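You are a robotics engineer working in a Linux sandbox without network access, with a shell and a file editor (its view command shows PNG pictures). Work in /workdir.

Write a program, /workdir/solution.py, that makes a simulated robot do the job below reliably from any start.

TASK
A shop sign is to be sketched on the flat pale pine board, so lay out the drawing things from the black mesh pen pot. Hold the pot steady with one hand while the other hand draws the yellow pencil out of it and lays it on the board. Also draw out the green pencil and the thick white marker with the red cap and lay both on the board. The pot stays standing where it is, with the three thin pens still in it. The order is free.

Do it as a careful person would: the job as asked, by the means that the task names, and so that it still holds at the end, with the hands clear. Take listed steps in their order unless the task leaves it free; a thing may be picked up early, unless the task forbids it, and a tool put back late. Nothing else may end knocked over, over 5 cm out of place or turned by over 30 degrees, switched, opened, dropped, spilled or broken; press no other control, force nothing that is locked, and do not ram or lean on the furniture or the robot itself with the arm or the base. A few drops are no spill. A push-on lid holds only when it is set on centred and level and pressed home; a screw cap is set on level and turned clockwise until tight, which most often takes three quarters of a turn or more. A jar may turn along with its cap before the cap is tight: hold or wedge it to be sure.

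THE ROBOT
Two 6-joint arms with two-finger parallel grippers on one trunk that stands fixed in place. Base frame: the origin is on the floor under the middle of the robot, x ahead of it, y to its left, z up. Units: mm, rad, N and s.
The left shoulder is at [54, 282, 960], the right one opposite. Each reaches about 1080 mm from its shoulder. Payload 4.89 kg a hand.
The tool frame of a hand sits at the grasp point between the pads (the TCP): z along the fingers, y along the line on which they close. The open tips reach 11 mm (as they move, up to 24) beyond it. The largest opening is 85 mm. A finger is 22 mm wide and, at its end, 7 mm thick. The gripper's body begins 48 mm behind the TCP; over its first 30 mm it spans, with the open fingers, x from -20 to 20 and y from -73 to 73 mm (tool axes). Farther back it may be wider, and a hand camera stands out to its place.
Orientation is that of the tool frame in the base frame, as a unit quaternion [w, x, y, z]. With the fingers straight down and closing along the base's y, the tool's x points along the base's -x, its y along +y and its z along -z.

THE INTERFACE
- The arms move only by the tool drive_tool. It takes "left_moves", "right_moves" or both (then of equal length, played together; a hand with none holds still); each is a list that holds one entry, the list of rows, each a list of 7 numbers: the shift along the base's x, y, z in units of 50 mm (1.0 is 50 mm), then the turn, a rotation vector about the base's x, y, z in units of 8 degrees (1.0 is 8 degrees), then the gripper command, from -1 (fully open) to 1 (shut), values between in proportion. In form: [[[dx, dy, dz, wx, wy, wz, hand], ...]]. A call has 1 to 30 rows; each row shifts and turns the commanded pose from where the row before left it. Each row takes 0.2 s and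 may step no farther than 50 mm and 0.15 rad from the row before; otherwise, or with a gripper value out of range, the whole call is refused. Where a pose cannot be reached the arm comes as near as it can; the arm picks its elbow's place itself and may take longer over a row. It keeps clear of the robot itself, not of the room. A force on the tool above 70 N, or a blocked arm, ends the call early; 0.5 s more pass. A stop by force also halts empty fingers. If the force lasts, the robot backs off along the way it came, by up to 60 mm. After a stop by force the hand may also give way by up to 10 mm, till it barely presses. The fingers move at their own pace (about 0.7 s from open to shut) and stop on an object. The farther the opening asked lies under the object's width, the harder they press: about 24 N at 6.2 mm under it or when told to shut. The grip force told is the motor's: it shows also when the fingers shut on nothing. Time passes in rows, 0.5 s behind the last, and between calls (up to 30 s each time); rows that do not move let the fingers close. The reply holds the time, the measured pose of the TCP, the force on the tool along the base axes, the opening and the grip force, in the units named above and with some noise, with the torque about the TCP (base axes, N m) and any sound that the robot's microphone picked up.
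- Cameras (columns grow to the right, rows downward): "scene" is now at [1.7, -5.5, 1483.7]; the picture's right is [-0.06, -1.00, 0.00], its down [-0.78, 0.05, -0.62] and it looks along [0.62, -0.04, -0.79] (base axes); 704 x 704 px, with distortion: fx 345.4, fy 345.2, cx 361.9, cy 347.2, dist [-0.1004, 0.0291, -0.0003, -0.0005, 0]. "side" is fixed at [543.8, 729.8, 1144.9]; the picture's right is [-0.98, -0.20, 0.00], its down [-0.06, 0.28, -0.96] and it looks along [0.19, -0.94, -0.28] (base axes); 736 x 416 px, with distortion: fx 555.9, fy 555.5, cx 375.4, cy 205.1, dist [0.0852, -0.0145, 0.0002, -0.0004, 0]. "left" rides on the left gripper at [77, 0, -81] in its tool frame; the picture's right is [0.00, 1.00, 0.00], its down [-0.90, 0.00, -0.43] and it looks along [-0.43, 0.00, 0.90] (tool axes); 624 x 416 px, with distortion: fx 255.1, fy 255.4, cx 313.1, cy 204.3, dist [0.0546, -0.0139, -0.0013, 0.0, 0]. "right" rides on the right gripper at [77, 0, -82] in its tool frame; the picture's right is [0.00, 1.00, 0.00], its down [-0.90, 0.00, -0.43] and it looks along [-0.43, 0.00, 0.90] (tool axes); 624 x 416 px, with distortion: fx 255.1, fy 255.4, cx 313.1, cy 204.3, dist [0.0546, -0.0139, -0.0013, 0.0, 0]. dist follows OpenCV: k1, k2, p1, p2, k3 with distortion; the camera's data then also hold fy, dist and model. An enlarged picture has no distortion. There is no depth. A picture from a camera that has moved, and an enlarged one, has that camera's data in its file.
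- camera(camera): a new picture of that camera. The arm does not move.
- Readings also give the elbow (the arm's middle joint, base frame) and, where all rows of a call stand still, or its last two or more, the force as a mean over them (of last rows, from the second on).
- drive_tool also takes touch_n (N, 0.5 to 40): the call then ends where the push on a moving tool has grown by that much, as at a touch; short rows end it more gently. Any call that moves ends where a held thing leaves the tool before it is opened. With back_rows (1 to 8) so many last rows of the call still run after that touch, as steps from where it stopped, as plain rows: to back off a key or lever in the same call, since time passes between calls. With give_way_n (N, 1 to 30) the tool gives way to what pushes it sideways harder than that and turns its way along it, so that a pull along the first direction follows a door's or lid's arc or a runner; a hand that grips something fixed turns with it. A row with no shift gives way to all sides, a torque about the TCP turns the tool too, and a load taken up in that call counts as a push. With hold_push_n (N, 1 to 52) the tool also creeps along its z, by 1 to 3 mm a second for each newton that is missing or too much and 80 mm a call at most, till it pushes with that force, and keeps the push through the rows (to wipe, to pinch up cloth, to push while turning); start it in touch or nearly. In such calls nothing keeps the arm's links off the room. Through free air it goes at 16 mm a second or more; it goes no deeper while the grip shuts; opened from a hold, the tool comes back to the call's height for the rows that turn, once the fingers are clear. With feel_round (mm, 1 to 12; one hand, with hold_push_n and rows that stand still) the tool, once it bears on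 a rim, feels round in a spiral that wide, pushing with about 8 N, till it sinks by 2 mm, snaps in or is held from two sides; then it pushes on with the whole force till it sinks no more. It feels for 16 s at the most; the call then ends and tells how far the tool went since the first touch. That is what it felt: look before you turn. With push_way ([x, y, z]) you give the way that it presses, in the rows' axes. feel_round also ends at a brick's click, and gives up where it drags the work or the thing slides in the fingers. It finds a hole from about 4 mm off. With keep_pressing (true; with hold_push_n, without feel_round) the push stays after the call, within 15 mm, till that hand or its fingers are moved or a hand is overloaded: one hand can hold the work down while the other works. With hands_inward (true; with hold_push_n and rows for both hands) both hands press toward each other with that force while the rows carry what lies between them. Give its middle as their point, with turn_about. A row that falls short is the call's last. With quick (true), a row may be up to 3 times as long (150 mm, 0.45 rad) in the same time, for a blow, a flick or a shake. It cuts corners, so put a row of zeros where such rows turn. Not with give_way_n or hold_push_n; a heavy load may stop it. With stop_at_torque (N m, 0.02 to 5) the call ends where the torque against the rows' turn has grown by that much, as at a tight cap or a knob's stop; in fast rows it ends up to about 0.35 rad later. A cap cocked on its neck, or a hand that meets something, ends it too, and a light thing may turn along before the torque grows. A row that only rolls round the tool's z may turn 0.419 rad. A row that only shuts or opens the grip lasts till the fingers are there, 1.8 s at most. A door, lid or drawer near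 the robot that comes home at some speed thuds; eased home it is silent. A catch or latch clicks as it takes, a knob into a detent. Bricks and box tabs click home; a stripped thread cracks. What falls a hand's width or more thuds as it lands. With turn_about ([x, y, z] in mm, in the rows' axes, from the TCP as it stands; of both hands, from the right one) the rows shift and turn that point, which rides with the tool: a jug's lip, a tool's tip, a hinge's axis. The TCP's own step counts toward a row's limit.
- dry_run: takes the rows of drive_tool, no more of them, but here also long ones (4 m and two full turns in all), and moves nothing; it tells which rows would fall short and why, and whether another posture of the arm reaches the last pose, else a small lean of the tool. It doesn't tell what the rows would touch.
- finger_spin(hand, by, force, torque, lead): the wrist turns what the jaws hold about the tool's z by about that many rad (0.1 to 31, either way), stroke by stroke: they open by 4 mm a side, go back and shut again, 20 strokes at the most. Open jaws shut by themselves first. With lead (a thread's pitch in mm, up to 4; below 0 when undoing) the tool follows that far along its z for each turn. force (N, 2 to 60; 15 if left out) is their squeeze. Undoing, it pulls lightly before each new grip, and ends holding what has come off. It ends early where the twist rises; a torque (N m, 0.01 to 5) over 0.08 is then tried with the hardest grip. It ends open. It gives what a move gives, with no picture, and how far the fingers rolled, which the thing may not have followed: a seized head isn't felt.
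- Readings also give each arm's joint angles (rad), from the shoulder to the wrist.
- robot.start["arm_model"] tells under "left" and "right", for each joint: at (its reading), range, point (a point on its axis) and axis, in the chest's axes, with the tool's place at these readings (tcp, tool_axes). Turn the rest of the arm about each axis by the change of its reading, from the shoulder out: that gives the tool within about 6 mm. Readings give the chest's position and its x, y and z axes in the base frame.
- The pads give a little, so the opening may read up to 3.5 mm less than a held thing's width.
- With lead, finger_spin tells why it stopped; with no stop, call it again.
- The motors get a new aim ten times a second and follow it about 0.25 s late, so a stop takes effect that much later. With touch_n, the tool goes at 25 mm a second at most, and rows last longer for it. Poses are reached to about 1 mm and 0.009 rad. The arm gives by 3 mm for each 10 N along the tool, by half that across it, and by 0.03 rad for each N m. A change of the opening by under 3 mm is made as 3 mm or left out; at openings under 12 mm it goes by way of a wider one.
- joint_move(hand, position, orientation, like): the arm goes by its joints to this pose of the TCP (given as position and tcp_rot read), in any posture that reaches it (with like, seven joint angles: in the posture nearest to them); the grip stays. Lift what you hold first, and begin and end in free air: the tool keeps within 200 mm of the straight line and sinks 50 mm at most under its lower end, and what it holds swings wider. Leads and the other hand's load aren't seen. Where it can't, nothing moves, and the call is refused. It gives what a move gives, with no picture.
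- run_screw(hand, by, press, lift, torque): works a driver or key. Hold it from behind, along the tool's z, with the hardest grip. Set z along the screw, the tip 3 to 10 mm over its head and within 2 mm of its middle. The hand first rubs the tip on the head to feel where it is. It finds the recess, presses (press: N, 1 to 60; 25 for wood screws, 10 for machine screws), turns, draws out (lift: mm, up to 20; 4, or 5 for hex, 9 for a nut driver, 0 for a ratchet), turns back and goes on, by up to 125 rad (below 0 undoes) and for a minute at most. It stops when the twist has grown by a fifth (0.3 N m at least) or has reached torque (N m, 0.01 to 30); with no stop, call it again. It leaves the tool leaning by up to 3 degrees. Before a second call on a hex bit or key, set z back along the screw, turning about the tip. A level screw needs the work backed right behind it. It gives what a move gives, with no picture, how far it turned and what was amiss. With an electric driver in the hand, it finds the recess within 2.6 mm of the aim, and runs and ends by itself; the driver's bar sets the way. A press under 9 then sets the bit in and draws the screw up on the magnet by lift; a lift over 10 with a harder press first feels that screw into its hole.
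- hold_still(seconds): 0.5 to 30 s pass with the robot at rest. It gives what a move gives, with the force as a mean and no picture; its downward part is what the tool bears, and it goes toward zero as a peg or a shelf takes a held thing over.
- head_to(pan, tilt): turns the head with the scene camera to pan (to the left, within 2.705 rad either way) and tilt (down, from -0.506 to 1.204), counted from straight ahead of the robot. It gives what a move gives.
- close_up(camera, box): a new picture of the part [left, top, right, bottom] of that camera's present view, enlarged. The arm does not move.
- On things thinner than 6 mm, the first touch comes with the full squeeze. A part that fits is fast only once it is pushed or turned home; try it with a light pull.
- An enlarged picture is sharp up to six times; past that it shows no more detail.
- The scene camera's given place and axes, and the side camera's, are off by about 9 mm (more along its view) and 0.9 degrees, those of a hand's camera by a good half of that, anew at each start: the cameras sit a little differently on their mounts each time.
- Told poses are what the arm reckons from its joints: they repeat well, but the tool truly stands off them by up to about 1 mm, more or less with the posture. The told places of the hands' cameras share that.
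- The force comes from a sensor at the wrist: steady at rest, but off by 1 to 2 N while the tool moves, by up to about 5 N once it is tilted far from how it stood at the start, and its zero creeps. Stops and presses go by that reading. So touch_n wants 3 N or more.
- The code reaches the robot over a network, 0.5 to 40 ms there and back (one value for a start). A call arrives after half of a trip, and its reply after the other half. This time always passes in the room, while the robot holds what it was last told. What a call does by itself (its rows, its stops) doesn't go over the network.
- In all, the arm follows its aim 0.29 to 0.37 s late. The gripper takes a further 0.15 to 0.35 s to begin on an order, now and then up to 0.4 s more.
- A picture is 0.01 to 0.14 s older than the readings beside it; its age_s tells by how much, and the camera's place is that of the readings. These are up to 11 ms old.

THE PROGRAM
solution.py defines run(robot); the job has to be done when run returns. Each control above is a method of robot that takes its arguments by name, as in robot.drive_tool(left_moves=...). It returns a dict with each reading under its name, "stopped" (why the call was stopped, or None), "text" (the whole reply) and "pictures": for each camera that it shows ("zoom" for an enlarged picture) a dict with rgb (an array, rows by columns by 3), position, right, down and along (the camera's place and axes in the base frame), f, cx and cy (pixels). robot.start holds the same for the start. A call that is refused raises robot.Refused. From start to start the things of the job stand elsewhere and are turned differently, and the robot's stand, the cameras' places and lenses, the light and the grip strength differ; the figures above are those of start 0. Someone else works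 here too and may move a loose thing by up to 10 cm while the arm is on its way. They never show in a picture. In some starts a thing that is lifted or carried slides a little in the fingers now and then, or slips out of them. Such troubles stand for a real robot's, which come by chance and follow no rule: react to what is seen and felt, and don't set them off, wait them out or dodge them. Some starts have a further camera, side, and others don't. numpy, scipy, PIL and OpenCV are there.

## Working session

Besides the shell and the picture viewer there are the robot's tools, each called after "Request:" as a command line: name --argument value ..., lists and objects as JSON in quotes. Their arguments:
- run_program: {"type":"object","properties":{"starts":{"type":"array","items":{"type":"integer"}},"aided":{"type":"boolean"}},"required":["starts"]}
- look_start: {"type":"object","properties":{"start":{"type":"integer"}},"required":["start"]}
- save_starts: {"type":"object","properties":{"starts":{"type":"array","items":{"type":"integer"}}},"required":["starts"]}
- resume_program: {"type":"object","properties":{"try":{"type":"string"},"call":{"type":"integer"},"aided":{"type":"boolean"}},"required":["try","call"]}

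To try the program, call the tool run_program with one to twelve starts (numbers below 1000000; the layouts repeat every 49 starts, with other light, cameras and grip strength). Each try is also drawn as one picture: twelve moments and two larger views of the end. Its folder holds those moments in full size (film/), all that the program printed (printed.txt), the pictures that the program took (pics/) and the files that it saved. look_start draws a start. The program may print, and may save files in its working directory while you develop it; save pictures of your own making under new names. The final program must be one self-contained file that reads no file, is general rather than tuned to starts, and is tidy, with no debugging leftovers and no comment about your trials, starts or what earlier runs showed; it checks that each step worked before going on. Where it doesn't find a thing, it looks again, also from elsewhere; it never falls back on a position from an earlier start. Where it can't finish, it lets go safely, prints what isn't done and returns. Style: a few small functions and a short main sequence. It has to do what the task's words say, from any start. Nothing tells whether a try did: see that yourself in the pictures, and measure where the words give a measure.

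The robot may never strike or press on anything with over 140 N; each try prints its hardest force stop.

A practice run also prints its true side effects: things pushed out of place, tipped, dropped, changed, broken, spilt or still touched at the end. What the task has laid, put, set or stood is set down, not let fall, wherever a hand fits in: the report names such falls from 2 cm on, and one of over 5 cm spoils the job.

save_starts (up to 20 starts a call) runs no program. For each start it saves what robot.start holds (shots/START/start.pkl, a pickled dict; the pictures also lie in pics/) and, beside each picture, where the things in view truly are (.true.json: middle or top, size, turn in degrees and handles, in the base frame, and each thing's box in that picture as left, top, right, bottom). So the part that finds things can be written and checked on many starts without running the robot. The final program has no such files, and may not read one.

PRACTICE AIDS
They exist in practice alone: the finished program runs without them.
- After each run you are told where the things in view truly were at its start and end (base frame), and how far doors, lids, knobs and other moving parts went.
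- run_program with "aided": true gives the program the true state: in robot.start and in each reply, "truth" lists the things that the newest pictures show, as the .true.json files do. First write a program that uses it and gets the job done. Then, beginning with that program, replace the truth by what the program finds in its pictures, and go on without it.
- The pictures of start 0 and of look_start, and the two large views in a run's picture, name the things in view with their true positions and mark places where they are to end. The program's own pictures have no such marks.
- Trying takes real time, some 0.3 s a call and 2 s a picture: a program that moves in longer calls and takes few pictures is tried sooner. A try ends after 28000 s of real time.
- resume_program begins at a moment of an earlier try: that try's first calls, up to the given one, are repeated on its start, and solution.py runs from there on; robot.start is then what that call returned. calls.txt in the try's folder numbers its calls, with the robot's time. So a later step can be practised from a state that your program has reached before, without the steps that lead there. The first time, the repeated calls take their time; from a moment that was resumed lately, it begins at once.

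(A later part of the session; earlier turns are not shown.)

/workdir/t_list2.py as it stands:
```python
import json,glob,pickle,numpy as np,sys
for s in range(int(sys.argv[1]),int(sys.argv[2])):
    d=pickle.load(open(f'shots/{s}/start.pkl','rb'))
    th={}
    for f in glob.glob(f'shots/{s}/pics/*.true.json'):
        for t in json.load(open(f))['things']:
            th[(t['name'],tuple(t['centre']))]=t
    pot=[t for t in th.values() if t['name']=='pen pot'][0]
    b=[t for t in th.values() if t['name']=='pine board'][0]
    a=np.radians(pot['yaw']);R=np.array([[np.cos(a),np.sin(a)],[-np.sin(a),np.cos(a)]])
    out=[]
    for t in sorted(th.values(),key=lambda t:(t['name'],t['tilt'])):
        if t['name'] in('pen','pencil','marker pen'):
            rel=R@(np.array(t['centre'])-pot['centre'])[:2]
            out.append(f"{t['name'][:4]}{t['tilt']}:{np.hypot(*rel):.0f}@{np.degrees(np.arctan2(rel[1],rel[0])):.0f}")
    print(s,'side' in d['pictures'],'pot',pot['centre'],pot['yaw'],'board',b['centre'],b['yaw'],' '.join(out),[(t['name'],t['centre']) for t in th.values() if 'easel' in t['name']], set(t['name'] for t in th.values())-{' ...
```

View /workdir/pics/m0.png

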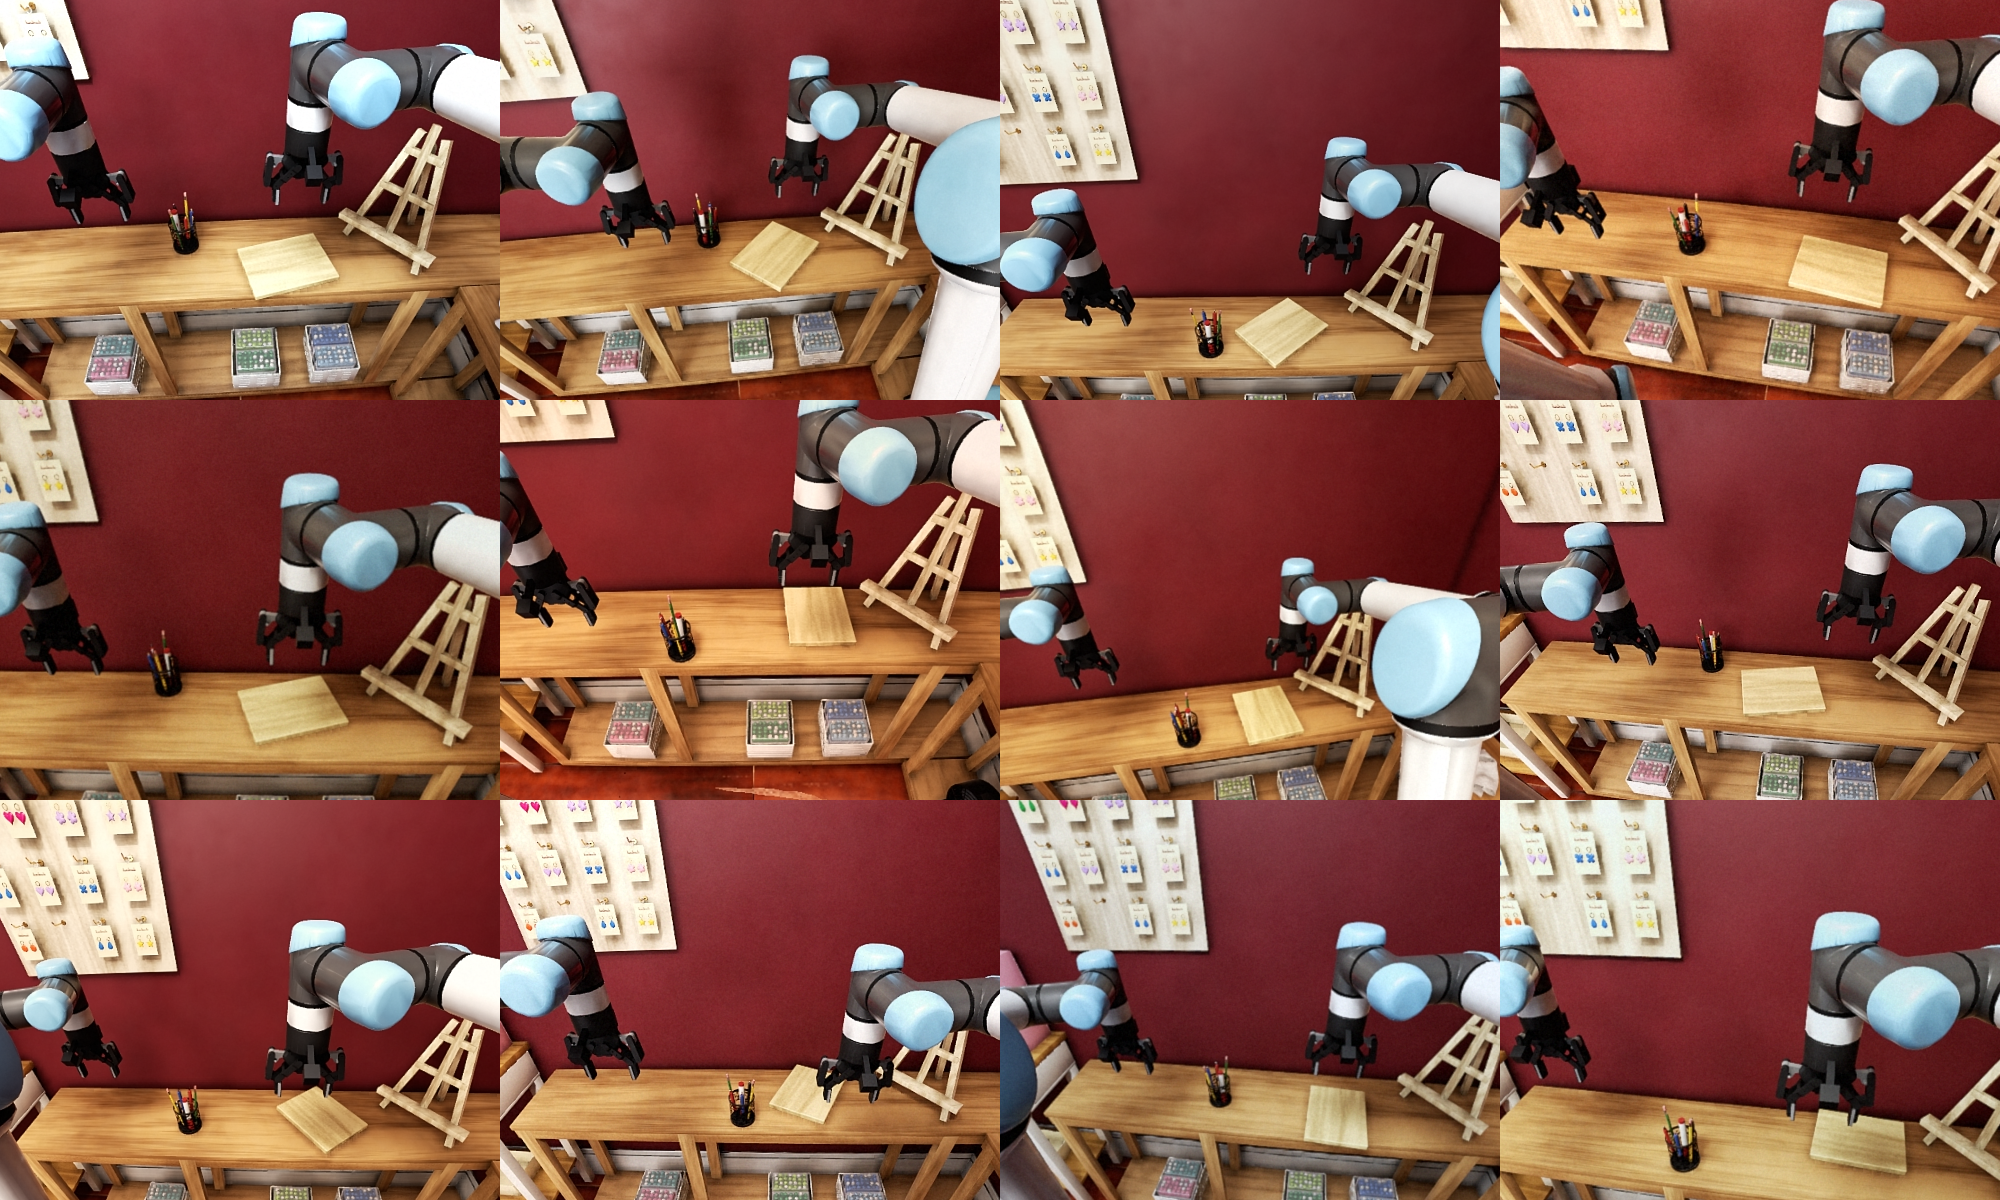

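Request:
save_starts --starts '[30,31,32,33,34,35,36,37,38,39,40,41,42,43,44,45,46,47,48]'

```text
shots/30: start.pkl, pics/000_scene.true.json, pics/000_right.true.json, pics/000_left.true.json, pics/000_side.true.json
shots/31: start.pkl, pics/000_scene.true.json, pics/000_right.true.json, pics/000_left.true.json, pics/000_side.true.json
shots/32: start.pkl, pics/000_scene.true.json, pics/000_right.true.json, pics/000_left.true.json, pics/000_side.true.json
shots/33: start.pkl, pics/000_scene.true.json, pics/000_right.true.json, pics/000_left.true.json, pics/000_side.true.json
shots/34: start.pkl, pics/000_scene.true.json, pics/000_right.true.json, pics/000_left.true.json, pics/000_side.true.json
shots/35: start.pkl, pics/000_scene.true.json, pics/000_right.true.json, pics/000_left.true.json, pics/000_side.true.json
shots/36: start.pkl, pics/000_scene.true.json, pics/000_right.true.json, pics/000_left.true.json, pics/000_side.true.json
shots/37: start.pkl, pics/000_scene.true.json, pics/000_right.true.json, pics/000_left.true.json, pics/000_side.true.json
shots/38: start.pkl, pics/000_scene.true.json, pics/000_right.true.json, pics/000_left.true.json, pics/000_side.true.json
shots/39: start.pkl, pics/000_scene.true.json, pics/000_right.true.json, pics/000_left.true.json, pics/000_side.true.json
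shots/40: start.pkl, pics/000_scene.true.json, pics/000_right.true.json, pics/000_left.true.json, pics/000_side.true.json
shots/41: start.pkl, pics/000_scene.true.json, pics/000_right.true.json, pics/000_left.true.json, pics/000_side.true.json
shots/42: start.pkl, pics/000_scene.true.json, pics/000_right.true.json, pics/000_left.true.json, pics/000_side.true.json
shots/43: start.pkl, pics/000_scene.true.json, pics/000_right.true.json, pics/000_left.true.json, pics/000_side.true.json
shots/44: start.pkl, pics/000_scene.true.json, pics/000_right.true.json, pics/000_left.true.json, pics/000_side.true.json
shots/45: start.pkl, pics/000_scene.true.json, pics/000_right.true.json, pics/000_left.true.json, pics/000_side.true.json
shots/46: start.pkl, pics/000_scene.true.json, pics/000_right.true.json, pics/000_left.true.json, pics/000_side.true.json
shots/47: start.pkl, pics/000_scene.true.json, pics/000_right.true.json, pics/000_left.true.json, pics/000_side.true.json
shots/48: start.pkl, pics/000_scene.true.json, pics/000_right.true.json, pics/000_left.true.json, pics/000_side.true.json
```

```bash
cd /workdir; cat > solution.py <<'E'
import numpy as np, pickle
def proj(p,P):
    d=np.asarray(P,float)-p['position']; z=d@p['along']; x=d@p['right']/z; y=d@p['down']/z
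    k=p.get('dist',[0]*5); r=x*x+y*y; s=1+k[0]*r+k[1]*r*r
    return np.array([p['cx']+p['f']*x*s,p['cy']+p['f']*y*s]),z
def run(robot):
    s=robot.start
    print(s['truth'])
    pot=[t for t in s['truth'] if t['name']=='pen pot'][0]
    c=np.array(pot['centre'])+[0,0,35]
    for cam in s['pictures']:
        p=s['pictures'][cam]; u,z=proj(p,c); h=110*p['f']/z
        box=[int(u[0]-h),int(u[1]-h),int(u[0]+h),int(u[1]+h)]
        try:
            r=robot.close_up(camera=cam,box=box)
            z=r['pictures']['zoom']; print(cam,box,{k:(v if k!='rgb' else v.shape) for k,v in z.items()}); print(r['text'])
        except robot.Refused as e: print(cam,box,e)
    r=robot.drive_tool(left_moves=[[[0,0,0,0,0,0,1]]*4]); print(r['text']); print(r.keys(), r['pictures'].keys())
    r=robot.dry_run(right_moves=[[[10,0,0,0,0,0,1]]]); print(r['text']); print(r.keys())
    r=robot.camera(camera='left'); print(r['text']);print(r.keys())
E
```

```text
(no output)
```

Request:
run_program --starts '[0]' --aided true

```text
start 0: the program ran to its end; ended at 3 s after 7 calls; force stops 0; side effects: none; picture: runs/004_start0/film.png
truly, at the start (base frame, mm): pen pot middle [810.0, 169.0, 784.0], turned -87.0 degrees; pencil middle [839.0, 154.0, 824.0], turned 154.0 degrees; pine board middle [701.0, -142.0, 745.0], turned 14.0 degrees; pencil middle [781.0, 183.0, 824.0], turned -25.0 degrees; marker pen middle [811.0, 185.0, 806.0], turned 20.0 degrees; pen middle [787.0, 152.0, 810.0], turned 33.0 degrees; pen middle [811.0, 141.0, 810.0], turned 95.0 degrees; pen middle [834.0, 183.0, 810.0], turned -151.0 degrees
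truly, at the end (base frame, mm): pen pot middle [810.0, 169.0, 784.0], turned -87.0 degrees; pencil middle [839.0, 154.0, 824.0], turned 154.0 degrees; pine board middle [701.0, -142.0, 745.0], turned 14.0 degrees; pencil middle [781.0, 183.0, 824.0], turned -25.0 degrees; marker pen middle [811.0, 185.0, 806.0], turned 20.0 degrees; pen middle [787.0, 152.0, 810.0], turned 33.0 degrees; pen middle [811.0, 141.0, 810.0], turned 95.0 degrees; pen middle [834.0, 183.0, 810.0], turned -151.0 degrees
6, -0.9028]), 'f': 905.1, 'cx': -248.7, 'cy': -85.8, 'age_s': 0.039, 'rgb': (414, 624, 3)}
3.55 times; it has an f, cx and cy of its own
left [196, 237, 320, 361] {'position': array([ 462.9,  265.4, 1157.8]), 'right': array([-6.e-04,  1.e+00,  2.e-04]), 'down': array([9.032e-01, 4.000e-04, 4.292e-01]), 'along': array([ 4.292e-01,  4.000e-04, -9.032e-01]), 'f': 867.2, 'cx': 497.0, 'cy': -110.2, 'age_s': 0.052, 'rgb': (414, 624, 3)}
3.40 times; it has an f, cx and cy of its own
side [159, 233, 341, 416] {'position': array([ 543.8,  729.8, 1144.9]), 'right': array([-0.98  , -0.1992,  0.    ]), 'down': array([-0.0559,  0.2751, -0.9598]), 'along': array([ 0.1912, -0.9406, -0.2807]), 'f': 1277.9, 'cx': 652.5, 'cy': -63.4, 'age_s': 0.025, 'rgb': (416, 736, 3)}
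2.30 times; it has an f, cx and cy of its own
clock: 2.6
left_position: [540.4, 265.3, 1077.7]
left_tcp_rot: [0.0, 0.0, 1.0, 0.0]
left_contact_force: [0.1, 0.0, 0.1]
left_mean force: [-0.01, 0.01, 0.03]
left_torque: [0.0, 0.01, 0.0]
left_finger_gap: 0.0
left_grip_force: 19.5
left_joint angles: [0.042, 0.0, 0.0, 1.738, 1.738, 1.571, 0.042]
left_elbow: [59.9, 413.0, 1385.0]
right_position: [545.7, -126.9, 1097.0]
right_tcp_rot: [0.001, 0.001, 1.0, 0.001]
right_contact_force: [-0.4, 0.0, 0.0]
right_mean force: [-0.38, -0.05, 0.0]
right_torque: [0.0, -0.06, 0.0]
right_finger_gap: 85.0
right_grip_force: 0.2
right_joint angles: [0.304, 0.145, 0.0, 1.532, 1.679, 1.571, 0.305]
right_elbow: [116.2, -395.1, 1381.1]
left joints allow a turn about the tool's z of: [2.967, -2.967]
chest position: [-0.0, -0.1, 960.0]
chest axes: [[1.0, 0.0, 0.0], [0.0, 1.0, 0.0], [0.0, 0.0, 1.0]]
head pan, tilt: [-0.061, 0.904]
dict_keys(['stopped', 'text', 'clock', 'left_position', 'left_tcp_rot', 'left_contact_force', 'left_mean force', 'left_torque', 'left_finger_gap', 'left_grip_force', 'left_joint angles', 'left_elbow', 'right_position', 'right_tcp_rot', 'right_contact_force', 'right_mean force', 'right_torque', 'right_finger_gap', 'right_grip_force', 'right_joint angles', 'right_elbow', "left joints allow a turn about the tool's z of", 'chest position', 'chest axes', 'head pan, tilt', 'truth', 'pictures']) dict_keys([])
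right hand would fall short: row 1 (row 1: joint 3 at its end (1 is at the shoulder); short by 202.0 mm and 0.0 rad; no clear posture reaches the last pose from here)
dict_keys(['stopped', 'text', 'right hand would fall short', 'truth', 'pictures'])
taken
dict_keys(['stopped', 'text', 'taken', 'truth', 'pictures'])
```

```bash
cd /workdir; ls runs/004_start0 runs/004_start0/*/; cat runs/004_start0/calls.txt; python3 t_list2.py 30 49 | cut -c1-210; python3 - <<'E'
from PIL import Image
import glob
fs=sorted(glob.glob('/workdir/runs/004_start0/pics/*zoom*.png'))
W=Image.new('RGB',(704+736,832))
for f,xy in zip(fs,[(0,0),(704,0),(704,416)]):
    W.paste(Image.open(f),xy)
W.save('/workdir/pics/m.png')
E
```

```text
runs/004_start0:
calls.txt
film
film.png
pics
printed.txt
solution.py

runs/004_start0/film/:
00_0s.png
01_0s.png
02_0s.png
03_0s.png
04_0s.png
05_0s.png
06_3s.png
07_3s.png
08_3s.png
09_3s.png
10_3s.png
11_3s.png

runs/004_start0/pics/:
000_left.json
000_left.png
000_right.json
000_right.png
000_scene.json
000_scene.png
000_side.json
000_side.png
001_zoom.json
001_zoom.png
002_zoom.json
002_zoom.png
003_zoom.json
003_zoom.png
004_zoom.json
004_zoom.png
007_left.json
007_left.png
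1 0.1 s close_up
2 0.1 s close_up
3 0.2 s close_up
4 0.2 s close_up
5 2.6 s drive_tool
6 2.6 s dry_run
7 2.6 s camera
30 True pot [807.0, 332.0, 784.0] 155.0 board [757.0, -128.0, 745.0] 135.0 mark90:17@172 pen83:28@-59 pen91:28@119 pen97:28@-2 penc83:32@-120 penc96:32@61 [] set()
31 True pot [815.0, 188.0, 784.0] 11.0 board [737.0, -159.0, 745.0] 16.0 mark90:17@172 pen83:29@-57 pen91:28@118 pen97:28@-3 penc83:33@-119 penc96:32@61 [] set()
32 True pot [838.0, 410.0, 784.0] -136.0 board [718.0, -97.0, 745.0] -6.0 mark90:17@172 pen83:29@-56 pen91:28@118 pen97:28@-2 penc83:31@-119 penc96:32@60 [] set()
33 True pot [718.0, 337.0, 784.0] 51.0 board [741.0, -151.0, 745.0] -123.0 mark90:17@174 pen83:29@-59 pen91:28@119 pen97:28@-3 penc83:32@-119 penc96:32@59 [] set()
34 True pot [762.0, 120.0, 784.0] 167.0 board [750.0, -136.0, 745.0] -26.0 mark90:17@172 pen83:29@-57 pen91:28@120 pen97:28@-2 penc83:31@-119 penc96:32@62 [('table easel', [808.0, -570.0, 938.0])] set()
35 True pot [849.0, 192.0, 784.0] 171.0 board [813.0, -107.0, 745.0] -18.0 mark90:17@172 pen83:28@-58 pen91:29@119 pen97:28@-1 penc83:32@-120 penc96:32@60 [('table easel', [808.0, -520.0, 938.0])] set()
36 True pot [756.0, 120.0, 784.0] -87.0 board [760.0, -81.0, 745.0] 10.0 mark90:16@173 pen83:29@-57 pen91:28@117 pen97:28@-3 penc83:32@-119 penc96:33@60 [('table easel', [808.0, -470.0, 938.0])] set()
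37 True pot [887.0, 201.0, 784.0] 76.0 board [794.0, -78.0, 745.0] 173.0 mark90:17@173 pen91:28@119 penc83:32@-120 penc96:32@60 [('table easel', [808.0, -470.0, 938.0])] set()
38 True pot [814.0, 238.0, 784.0] 170.0 board [719.0, -166.0, 745.0] -113.0 mark90:17@173 pen83:28@-57 pen91:28@118 pen97:28@-3 penc83:31@-120 penc96:32@61 [('table easel', [808.0, -570.0, 938.0])] set()
39 True pot [672.0, 202.0, 784.0] -32.0 board [726.0, -114.0, 745.0] -146.0 mark90:17@172 pen83:29@-58 pen91:28@118 pen97:28@-3 penc83:32@-120 penc96:32@60 [] set()
40 True pot [649.0, 176.0, 784.0] 126.0 board [751.0, -119.0, 745.0] -50.0 mark90:17@172 pen83:28@-59 pen91:29@119 pen97:28@-1 penc83:32@-119 penc96:32@61 [('table easel', [808.0, -520.0, 938.0])] set()
41 True pot [792.0, 117.0, 784.0] -162.0 board [780.0, -110.0, 745.0] -176.0 mark90:17@172 pen83:28@-57 pen91:28@117 pen97:28@-1 penc83:32@-119 penc96:33@61 [('table easel', [808.0, -470.0, 938.0])] set()
42 True pot [864.0, 360.0, 784.0] 1.0 board [798.0, -91.0, 745.0] -26.0 mark90:16@172 pen83:29@-57 pen91:27@117 pen97:28@-3 penc83:32@-119 penc96:32@59 [] set()
43 True pot [930.0, 172.0, 784.0] 175.0 board [796.0, -94.0, 745.0] -6.0 mark90:16@171 pen83:28@-58 pen97:28@-1 penc83:32@-120 penc96:32@61 [] set()
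44 True pot [706.0, 147.0, 784.0] -159.0 board [760.0, -114.0, 745.0] -48.0 mark90:16@173 pen83:29@-57 pen91:28@117 pen97:28@0 penc83:31@-120 penc96:32@60 [('table easel', [808.0, -520.0, 938.0])] set()
45 True pot [870.0, 315.0, 784.0] -179.0 board [732.0, -80.0, 745.0] 79.0 mark90:17@172 pen83:29@-57 pen97:28@-1 penc83:32@-119 penc96:33@62 [] set()
46 True pot [717.0, 161.0, 784.0] -41.0 board [695.0, -82.0, 745.0] -15.0 mark90:16@174 pen83:29@-57 pen91:28@118 pen97:28@-1 penc83:32@-119 penc96:32@59 [('table easel', [808.0, -470.0, 938.0])] set()
47 True pot [733.0, 288.0, 784.0] 136.0 board [776.0, -155.0, 745.0] -80.0 mark90:16@172 pen83:29@-58 pen91:28@117 pen97:28@-2 penc83:32@-120 penc96:32@60 [] set()
48 True pot [887.0, 77.0, 784.0] 144.0 board [741.0, -168.0, 745.0] -10.0 mark90:17@171 pen83:28@-58 pen97:28@-2 penc83:32@-120 penc96:32@62 [] set()
```

View /workdir/pics/m.png

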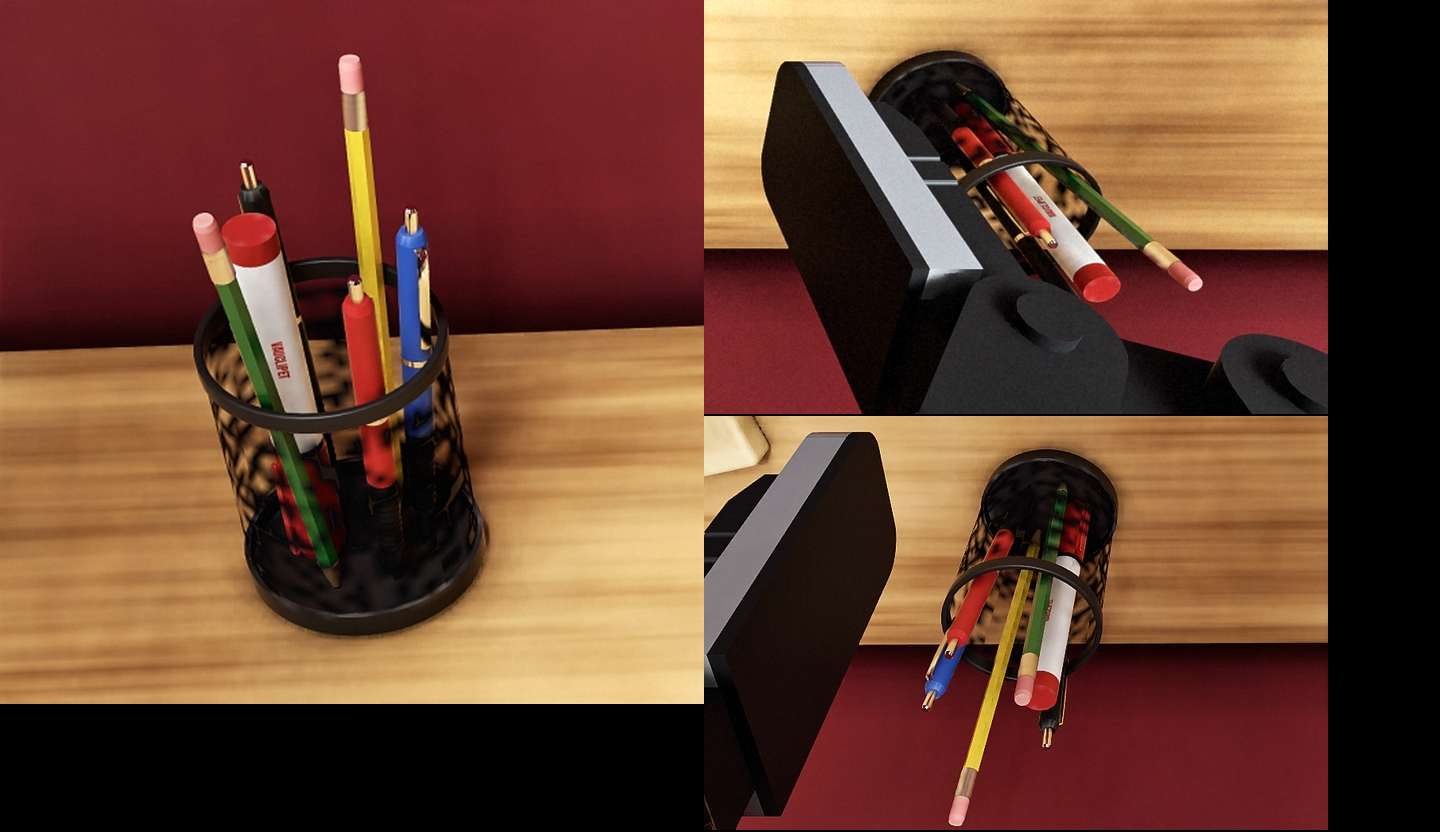

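```bash
cd /workdir; cat > truth.py <<'E'
import json,glob,pickle,numpy as np
def truth(s):
    th={}
    for f in glob.glob(f'/workdir/shots/{s}/pics/*.true.json'):
        for t in json.load(open(f))['things']:
            th[(t['name'],tuple(t['centre']))]=t
    th=list(th.values())
    g=lambda n,tilt=None:([t for t in th if t['name']==n and (tilt is None or t['tilt']==tilt)]+[None])[0]
    return dict(pot=g('pen pot'),board=g('pine board'),yellow=g('pencil',96),green=g('pencil',83),marker=g('marker pen'),easel=g('table easel'),card=g('earring card'))
def start(s): return pickle.load(open(f'/workdir/shots/{s}/start.pkl','rb'))
E
python3 - <<'E'
from truth import *
B=np.array([60,-420]);L=np.array([60,420])
rows=[]
for s in range(49):
    t=truth(s);p=np.array(t['pot']['centre'][:2]);a=np.radians(t['pot']['yaw'])
    at=lambda r,d:p+r*np.array([np.cos(a+np.radians(d)),np.sin(a+np.radians(d))])
    D=lambda q:np.linalg.norm(q-B)
    b=np.array(t['board']['centre'][:2])
    wall=t['easel']['centre'][0]+112 if t['easel'] else (t['card']['centre'][0]+14 if t['card'] else None)
    rows.append((D(p),s,p,D(at(40,60)),D(at(40,-119)),D(at(17,173)),np.linalg.norm(p-L),D(b),np.linalg.norm(b-L),wall,np.linalg.norm(b-p)))
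for r in sorted(rows,key=lambda r:-r[0]): print(r[1],r[2],'pot %.0f y %.0f g %.0f m %.0f | potL %.0f boardR %.0f boardL %.0f'%(r[0],*r[3:9]),r[9],'%.0f'%r[10])
E
```

```text
32 [838. 410.] pot 1138 y 1116 g 1159 m 1154 | potL 778 boardR 733 boardL 837 None 521
42 [864. 360.] pot 1120 y 1159 g 1082 m 1109 | potL 806 boardR 808 boardL 898 920.0 456
45 [870. 315.] pot 1094 y 1056 g 1131 m 1105 | potL 817 boardR 753 boardL 838 920.0 418
4 [855. 286.] pot 1063 y 1036 g 1092 m 1057 | potL 806 boardR 788 boardL 863 920.0 370
30 [807. 332.] pot 1060 y 1021 g 1099 m 1064 | potL 752 boardR 756 boardL 887 None 463
18 [935. 171.] pot 1056 y 1066 g 1047 m 1070 | potL 910 boardR 774 boardL 833 970.0 297
7 [841. 286.] pot 1053 y 1013 g 1093 m 1060 | potL 792 boardR 810 boardL 779 920.0 278
43 [930. 172.] pot 1052 y 1015 g 1090 m 1064 | potL 905 boardR 805 boardL 898 970.0 298
28 [848. 260.] pot 1041 y 1004 g 1077 m 1053 | potL 804 boardR 844 boardL 871 None 290
37 [887. 201.] pot 1034 y 1029 g 1042 m 1020 | potL 856 boardR 810 boardL 887 920.0 294
15 [820. 266.] pot 1024 y 1013 g 1037 m 1011 | potL 775 boardR 691 boardL 878 920.0 455
25 [875. 181.] pot 1013 y 985 g 1041 m 1006 | potL 849 boardR 809 boardL 927 970.0 309
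12 [913. 123.] pot 1011 y 1029 g 995 m 994 | potL 903 boardR 784 boardL 926 970.0 292
33 [718. 337.] pot 1003 y 1022 g 985 m 986 | potL 663 boardR 732 boardL 889 920.0 489
38 [814. 238.] pot 1001 y 961 g 1040 m 1010 | potL 776 boardR 706 boardL 882 920.0 415
35 [849. 192.] pot 999 y 960 g 1037 m 1009 | potL 821 boardR 815 boardL 919 920.0 301
3 [706. 341.] pot 998 y 999 g 999 m 1014 | potL 651 boardR 692 boardL 813 None 451
10 [788. 259.] pot 996 y 994 g 999 m 980 | potL 746 boardR 743 boardL 901 None 415
47 [733. 288.] pot 977 y 943 g 1012 m 975 | potL 686 boardR 763 boardL 918 None 445
21 [711. 305.] pot 974 y 1007 g 942 m 960 | potL 661 boardR 774 boardL 854 None 385
8 [725. 290.] pot 973 y 998 g 949 m 956 | potL 678 boardR 755 boardL 924 920.0 461
31 [815. 188.] pot 969 y 1003 g 936 m 955 | potL 790 boardR 726 boardL 891 None 356
16 [913.  40.] pot 969 y 949 g 991 m 959 | potL 934 boardR 750 boardL 934 970.0 266
48 [887.  77.] pot 965 y 925 g 1005 m 970 | potL 895 boardR 726 boardL 900 None 285
11 [671. 313.] pot 954 y 915 g 993 m 965 | potL 620 boardR 799 boardL 952 920.0 494
0 [810. 169.] pot 954 y 971 g 937 m 965 | potL 791 boardR 699 boardL 852 None 330
14 [798. 129.] pot 920 y 913 g 927 m 936 | potL 793 boardR 868 boardL 974 970.0 256
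1 [831.  80.] pot 919 y 959 g 879 m 914 | potL 843 boardR 724 boardL 879 920.0 249
41 [792. 117.] pot 908 y 878 g 938 m 923 | potL 792 boardR 784 boardL 894 920.0 227
27 [691. 232.] pot 907 y 867 g 947 m 915 | potL 658 boardR 787 boardL 881 970.0 337
9 [799.  92.] pot 899 y 866 g 932 m 913 | potL 809 boardR 916 boardL 1035 None 266
5 [685. 226.] pot 899 y 866 g 933 m 896 | potL 654 boardR 807 boardL 983 None 439
13 [855.  -5.] pot 897 y 936 g 858 m 894 | potL 901 boardR 719 boardL 943 920.0 240
23 [774. 116.] pot 893 y 893 g 895 m 877 | potL 776 boardR 814 boardL 966 920.0 283
34 [762. 120.] pot 886 y 846 g 925 m 895 | potL 763 boardR 746 boardL 886 920.0 256
22 [758. 122.] pot 884 y 892 g 877 m 898 | potL 759 boardR 774 boardL 893 920.0 240
36 [756. 120.] pot 881 y 899 g 864 m 892 | potL 758 boardR 778 boardL 861 920.0 201
46 [717. 161.] pot 877 y 914 g 840 m 877 | potL 706 boardR 719 boardL 809 920.0 244
29 [750. 120.] pot 876 y 839 g 914 m 877 | potL 752 boardR 855 boardL 979 970.0 281
17 [665. 213.] pot 876 y 836 g 916 m 881 | potL 639 boardR 744 boardL 871 920.0 344
24 [659. 216.] pot 874 y 856 g 893 m 863 | potL 633 boardR 780 boardL 838 920.0 287
39 [672. 202.] pot 873 y 911 g 834 m 871 | potL 650 boardR 733 boardL 854 920.0 321
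44 [706. 147.] pot 860 y 829 g 890 m 875 | potL 701 boardR 764 boardL 880 920.0 267
20 [766.  67.] pot 858 y 896 g 819 m 856 | potL 789 boardR 780 boardL 932 920.0 224
19 [676. 173.] pot 855 y 816 g 894 m 864 | potL 664 boardR 750 boardL 845 920.0 269
40 [649. 176.] pot 838 y 807 g 870 m 833 | potL 638 boardR 754 boardL 876 920.0 312
2 [665. 143.] pot 826 y 857 g 797 m 811 | potL 665 boardR 755 boardL 853 920.0 249
6 [698.  97.] pot 821 y 803 g 842 m 811 | potL 715 boardR 749 boardL 936 970.0 293
26 [675.  84.] pot 795 y 835 g 755 m 790 | potL 701 boardR 767 boardL 901 920.0 237
```

```bash
cd /workdir; cat > solution.py <<'E'
import numpy as np, pickle
from scipy.spatial.transform import Rotation as Rot
def proj(p,P):
    d=np.asarray(P,float)-p['position']; z=d@p['along']; x=d@p['right']/z; y=d@p['down']/z
    k=p.get('dist',[0]*5); r=x*x+y*y; s=1+k[0]*r+k[1]*r*r
    return np.array([p['cx']+p['f']*x*s,p['cy']+p['f']*y*s]),z
def pose(r,h):
    return np.array(r[h+'_position']),Rot.from_quat(r[h+'_tcp_rot'],scalar_first=True)
def go(robot,r,h,P,R,g):
    p,q=pose(r,h); d=np.array(P)-p; w=(R*q.inv()).as_rotvec()
    n=int(max(np.linalg.norm(d)/40,np.linalg.norm(w)/.13))+1
    r=robot.drive_tool(**{h+'_moves':[[[*(d/50/n),*(w/np.radians(8)/n),g]]*n+[[0]*6+[g]]*2]})
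    p,q=pose(r,h); print(h,p-P,(R*q.inv()).as_rotvec(),r[h+'_finger_gap'],r['stopped'],r['clock'],r[h+'_joint angles'])
    return r
def run(robot):
    s=r=robot.start
    down=Rot.from_quat([0,0,1,0],scalar_first=True)
    out=[]
    def shot(cam,c,hh):
        p=s['pictures'][cam]; u,z=proj(p,c); h=hh*p['f']/z
        out.append((dict(robot.close_up(camera=cam,box=[int(u[0]-h),int(u[1]-h),int(u[0]+h),int(u[1]+h)])['pictures']['zoom']),{k:v for k,v in r.items() if k!='pictures'}))
    r=go(robot,r,'right',[560,-200,1100],down,1)
    P=np.array([620,330,950])
    for g in (-1,0.3,1):
        r=go(robot,r,'left',P,down,g); shot('side',P+[0,0,50],90)
    R=Rot.from_euler('z',-90,degrees=True)*down
    for g in (1,0.3,-1):
        r=go(robot,r,'left',P,R,g); shot('side',P+[0,0,50],90)
    pickle.dump(out,open('geo.pkl','wb'))
    r=go(robot,r,'left',[620,500,950],down,-1)
    for g in (-1,0,0.5,1):
        r=go(robot,r,'left',[620,500,950],down,g); robot.camera(camera='left')
E
```

```text
(no output)
```

Request:
run_program --starts '[0]' --aided true

```text
start 0: the program ran to its end; ended at 25 s after 22 calls; force stops 0; side effects: none; picture: runs/005_start0/film.png
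truly, at the start (base frame, mm): pen pot middle [810.0, 169.0, 784.0], turned -87.0 degrees; pencil middle [839.0, 154.0, 824.0], turned 154.0 degrees; pine board middle [701.0, -142.0, 745.0], turned 14.0 degrees; pencil middle [781.0, 183.0, 824.0], turned -25.0 degrees; marker pen middle [811.0, 185.0, 806.0], turned 20.0 degrees; pen middle [787.0, 152.0, 810.0], turned 33.0 degrees; pen middle [811.0, 141.0, 810.0], turned 95.0 degrees; pen middle [834.0, 183.0, 810.0], turned -151.0 degrees
truly, at the end (base frame, mm): pen pot middle [810.0, 169.0, 784.0], turned -87.0 degrees; pencil middle [839.0, 154.0, 824.0], turned 154.0 degrees; pine board middle [701.0, -142.0, 745.0], turned 14.0 degrees; pencil middle [781.0, 183.0, 824.0], turned -25.0 degrees; marker pen middle [811.0, 185.0, 806.0], turned 20.0 degrees; pen middle [834.0, 183.0, 810.0], turned -151.0 degrees; pen middle [787.0, 152.0, 810.0], turned 33.0 degrees; table easel middle [808.0, -520.0, 938.0], turned -138.0 degrees; pen middle [811.0, 141.0, 810.0], turned 95.0 degrees
right [ 0.   0.2 -0.5] [0.00399999 0.002      0.        ] 0.0 None 1.6 [0.169, 0.094, 0.0, 1.583, 1.677, 1.576, 0.169]
left [-0.3  0.7 -0.1] [0. 0. 0.] 85.0 None 3.7 [-0.08, 0.244, 0.0, 1.806, 2.051, 1.571, -0.08]
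left [0.7 0.  0. ] [0. 0. 0.] 29.0 None 5.7 [-0.079, 0.246, 0.0, 1.803, 2.049, 1.571, -0.079]
left [-0.4 -0.1 -0.2] [0. 0. 0.] 0.0 None 7.5 [-0.079, 0.244, 0.0, 1.805, 2.049, 1.571, -0.08]
left [-0.3 -0.1 -0.1] [ 2.16840579e-19 -2.82885054e-03 -2.82885054e-03] 0.0 None 11.2 [-0.079, 0.244, 0.0, 1.803, 2.047, 1.571, -1.646]
left [-0.3 -0.1  0. ] [ 2.16840579e-19 -2.82885054e-03 -2.82885054e-03] 30.1 None 12.6 [-0.079, 0.244, 0.0, 1.803, 2.047, 1.571, -1.646]
left [ 0.8 -0.2  0.2] [0.00141442 0.00707209 0.00565767] 85.0 None 14.7 [-0.08, 0.243, 0.0, 1.808, 2.059, 1.569, -1.655]
left [-1.1  0.5  0.5] [ 0.00399999  0.00399999 -0.00199999] 85.0 None 18.5 [-0.384, 0.237, 0.0, 1.813, 2.053, 1.566, -0.384]
left [-0.1  0.2  0.1] [ 0.00399998 -0.00599997  0.        ] 85.0 None 19.8 [-0.382, 0.244, 0.0, 1.803, 2.04, 1.569, -0.38]
left [-0.5 -0.7  0.1] [-0.00399998  0.00599997 -0.00199999] 42.3 None 21.9 [-0.379, 0.239, 0.0, 1.813, 2.058, 1.573, -0.379]
left [ 0.8  0.4 -0.7] [-0.00599996 -0.00599996 -0.00199999] 21.3 None 23.2 [-0.379, 0.246, 0.0, 1.803, 2.047, 1.576, -0.377]
left [-0.3 -0.3  0.3] [0.00599994 0.00399996 0.00799992] 0.0 None 24.6 [-0.384, 0.239, 0.0, 1.812, 2.053, 1.566, -0.391]
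```

```bash
cd /workdir; cat > t_geo.py <<'E'
import pickle,numpy as np,cv2
from scipy.spatial.transform import Rotation as Rot
out=pickle.load(open('runs/005_start0/geo.pkl','rb'))
ims=[]
for i,(p,r) in enumerate(out):
    P=np.array(r['left_position']);R=Rot.from_quat(r['left_tcp_rot'],scalar_first=True).as_matrix()
    a=np.arange(-110,110,.4);b=np.arange(-150,40,.4)
    A,Bz=np.meshgrid(a,b)
    ax=0 if i<3 else 1
    W=P+A[...,None]*R[:,ax]+Bz[...,None]*R[:,2]
    d=W-p['position'];z=d@p['along']
    im=cv2.remap(p['rgb'],(p['cx']+p['f']*(d@p['right'])/z).astype('f4'),(p['cy']+p['f']*(d@p['down'])/z).astype('f4'),1)
    im=(255*(im/255.)**.5).astype('u1')
    for v in range(-100,101,20):
        x=int((v+110)/.4);cv2.line(im,(x,0),(x,600),(0,255,0) if v==0 else (0,120,160),1);cv2.putText(im,str(v),(x,12),0,.4,(255,255,0))
    for v in range(-140,41,20):
        y=int((v+150)/.4);cv2.line(im,(0,y),(600,y),(0,255,0) if v==0 else (0,120,160),1);cv2.putText(im,str(v),(0,y),0,.4,(255,255,0))
    ims.append(im)
cv2.imwrite('pics/m.png',np.vstack([np.hstack(ims[:3]),np.hstack(ims[3:])])[...,::-1])
E
python3 t_geo.py
```

```text
(no output)
```

View /workdir/pics/m.png

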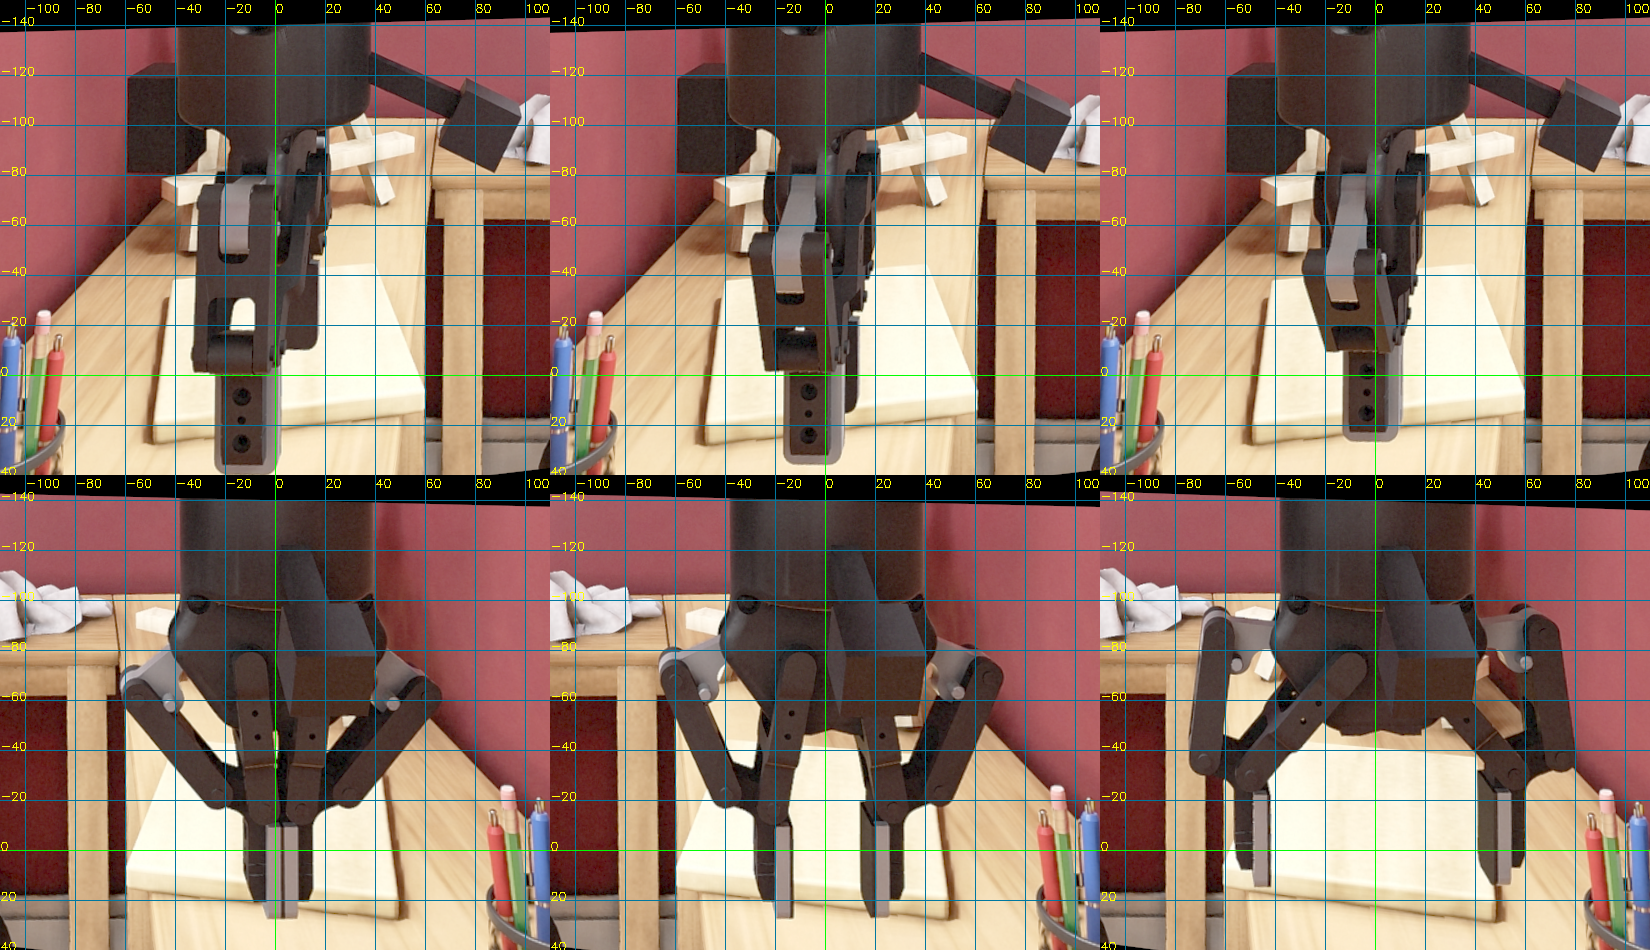

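```bash
cd /workdir; cat > t_wall.py <<'E'
from truth import *
import cv2
def proj(p,P):
    d=np.asarray(P,float)-p['position']; z=d@p['along']; x=d@p['right']/z; y=d@p['down']/z
    k=p.get('dist',[0]*5); r=x*x+y*y; s=1+k[0]*r+k[1]*r*r
    return (p['cx']+p['f']*x*s).astype('f4'),(p['cy']+p['f']*y*s).astype('f4')
ims=[]
for s in range(49):
    d=start(s);t=truth(s)
    xs=np.arange(1150,450,-4.);ys=np.arange(900,-800,-4.)
    X,Y=np.meshgrid(xs,ys,indexing='ij');P=np.dstack([X,Y,X*0+735])
    p=d['pictures']['scene'];im=cv2.remap(p['rgb'],*proj(p,P),1)
    if s<20: 
        for x in range(500,1101,100): cv2.line(im,(0,(1150-x)//4),(12,(1150-x)//4),(0,255,0))
        cv2.putText(im,str(s),(20,20),0,.6,(0,255,0));ims.append(im)
    p=d['pictures']['left'];y0=d['left_position'][1]
    xs=np.arange(1150,450,-1.);ys=np.arange(y0-100,y0+100,4.)
    X,Y=np.meshgrid(xs,ys,indexing='ij');P=np.dstack([X,Y,X*0+735])
    im=cv2.remap(p['rgb'],*proj(p,P),1).astype(float)
    wood=np.median((im[...,1]-im[...,2])/(im[...,0]+10),1)>.08
    i=np.argmax(wood&(xs<1100))
    print(s,xs[i],'gap',xs[i]-t['pot']['centre'][0],t['easel'] and t['easel']['centre'],end=' | ')
cv2.imwrite('pics/m.png',np.vstack([np.hstack(ims[i:i+4]) for i in range(0,20,4)])[...,::-1])
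E
python3 t_wall.py
```

```text
0 912.0 gap 102.0 None | 1 928.0 gap 97.0 [808.0, -520.0, 938.0] | 2 924.0 gap 259.0 [808.0, -520.0, 938.0] | 3 925.0 gap 219.0 None | 4 935.0 gap 80.0 None | 5 984.0 gap 299.0 None | 6 985.0 gap 287.0 [858.0, -520.0, 938.0] | 7 925.0 gap 84.0 [808.0, -470.0, 938.0] | 8 930.0 gap 205.0 None | 9 1088.0 gap 289.0 None | 10 982.0 gap 194.0 None | 11 917.0 gap 246.0 None | 12 972.0 gap 59.0 [858.0, -570.0, 938.0] | 13 926.0 gap 71.0 [808.0, -570.0, 938.0] | 14 974.0 gap 176.0 None | 15 931.0 gap 111.0 [808.0, -520.0, 938.0] | 16 976.0 gap 63.0 [858.0, -570.0, 938.0] | 17 918.0 gap 253.0 None | 18 974.0 gap 39.0 [858.0, -520.0, 938.0] | 19 935.0 gap 259.0 [808.0, -470.0, 938.0] | 20 932.0 gap 166.0 [808.0, -520.0, 938.0] | 21 930.0 gap 219.0 None | 22 931.0 gap 173.0 [808.0, -470.0, 938.0] | 23 929.0 gap 155.0 [808.0, -520.0, 938.0] | 24 935.0 gap 276.0 None | 25 982.0 gap 107.0 None | 26 925.0 gap 250.0 [808.0, -520.0, 938.0] | 27 975.0 gap 284.0 None | 28 970.0 gap 122.0 None | 29 980.0 gap 230.0 [858.0, -470.0, 938.0] | 30 972.0 gap 165.0 None | 31 995.0 gap 180.0 None | 32 932.0 gap 94.0 None | 33 925.0 gap 207.0 None | 34 927.0 gap 165.0 [808.0, -570.0, 938.0] | 35 926.0 gap 77.0 [808.0, -520.0, 938.0] | 36 924.0 gap 168.0 [808.0, -470.0, 938.0] | 37 927.0 gap 40.0 [808.0, -470.0, 938.0] | 38 921.0 gap 107.0 [808.0, -570.0, 938.0] | 39 927.0 gap 255.0 None | 40 941.0 gap 292.0 [808.0, -520.0, 938.0] | 41 927.0 gap 135.0 [808.0, -470.0, 938.0] | 42 925.0 gap 61.0 None | 43 969.0 gap 39.0 None | 44 933.0 gap 227.0 [808.0, -520.0, 938.0] | 45 932.0 gap 62.0 None | 46 919.0 gap 202.0 [808.0, -470.0, 938.0] | 47 948.0 gap 215.0 None | 48 927.0 gap 40.0 None | 
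```

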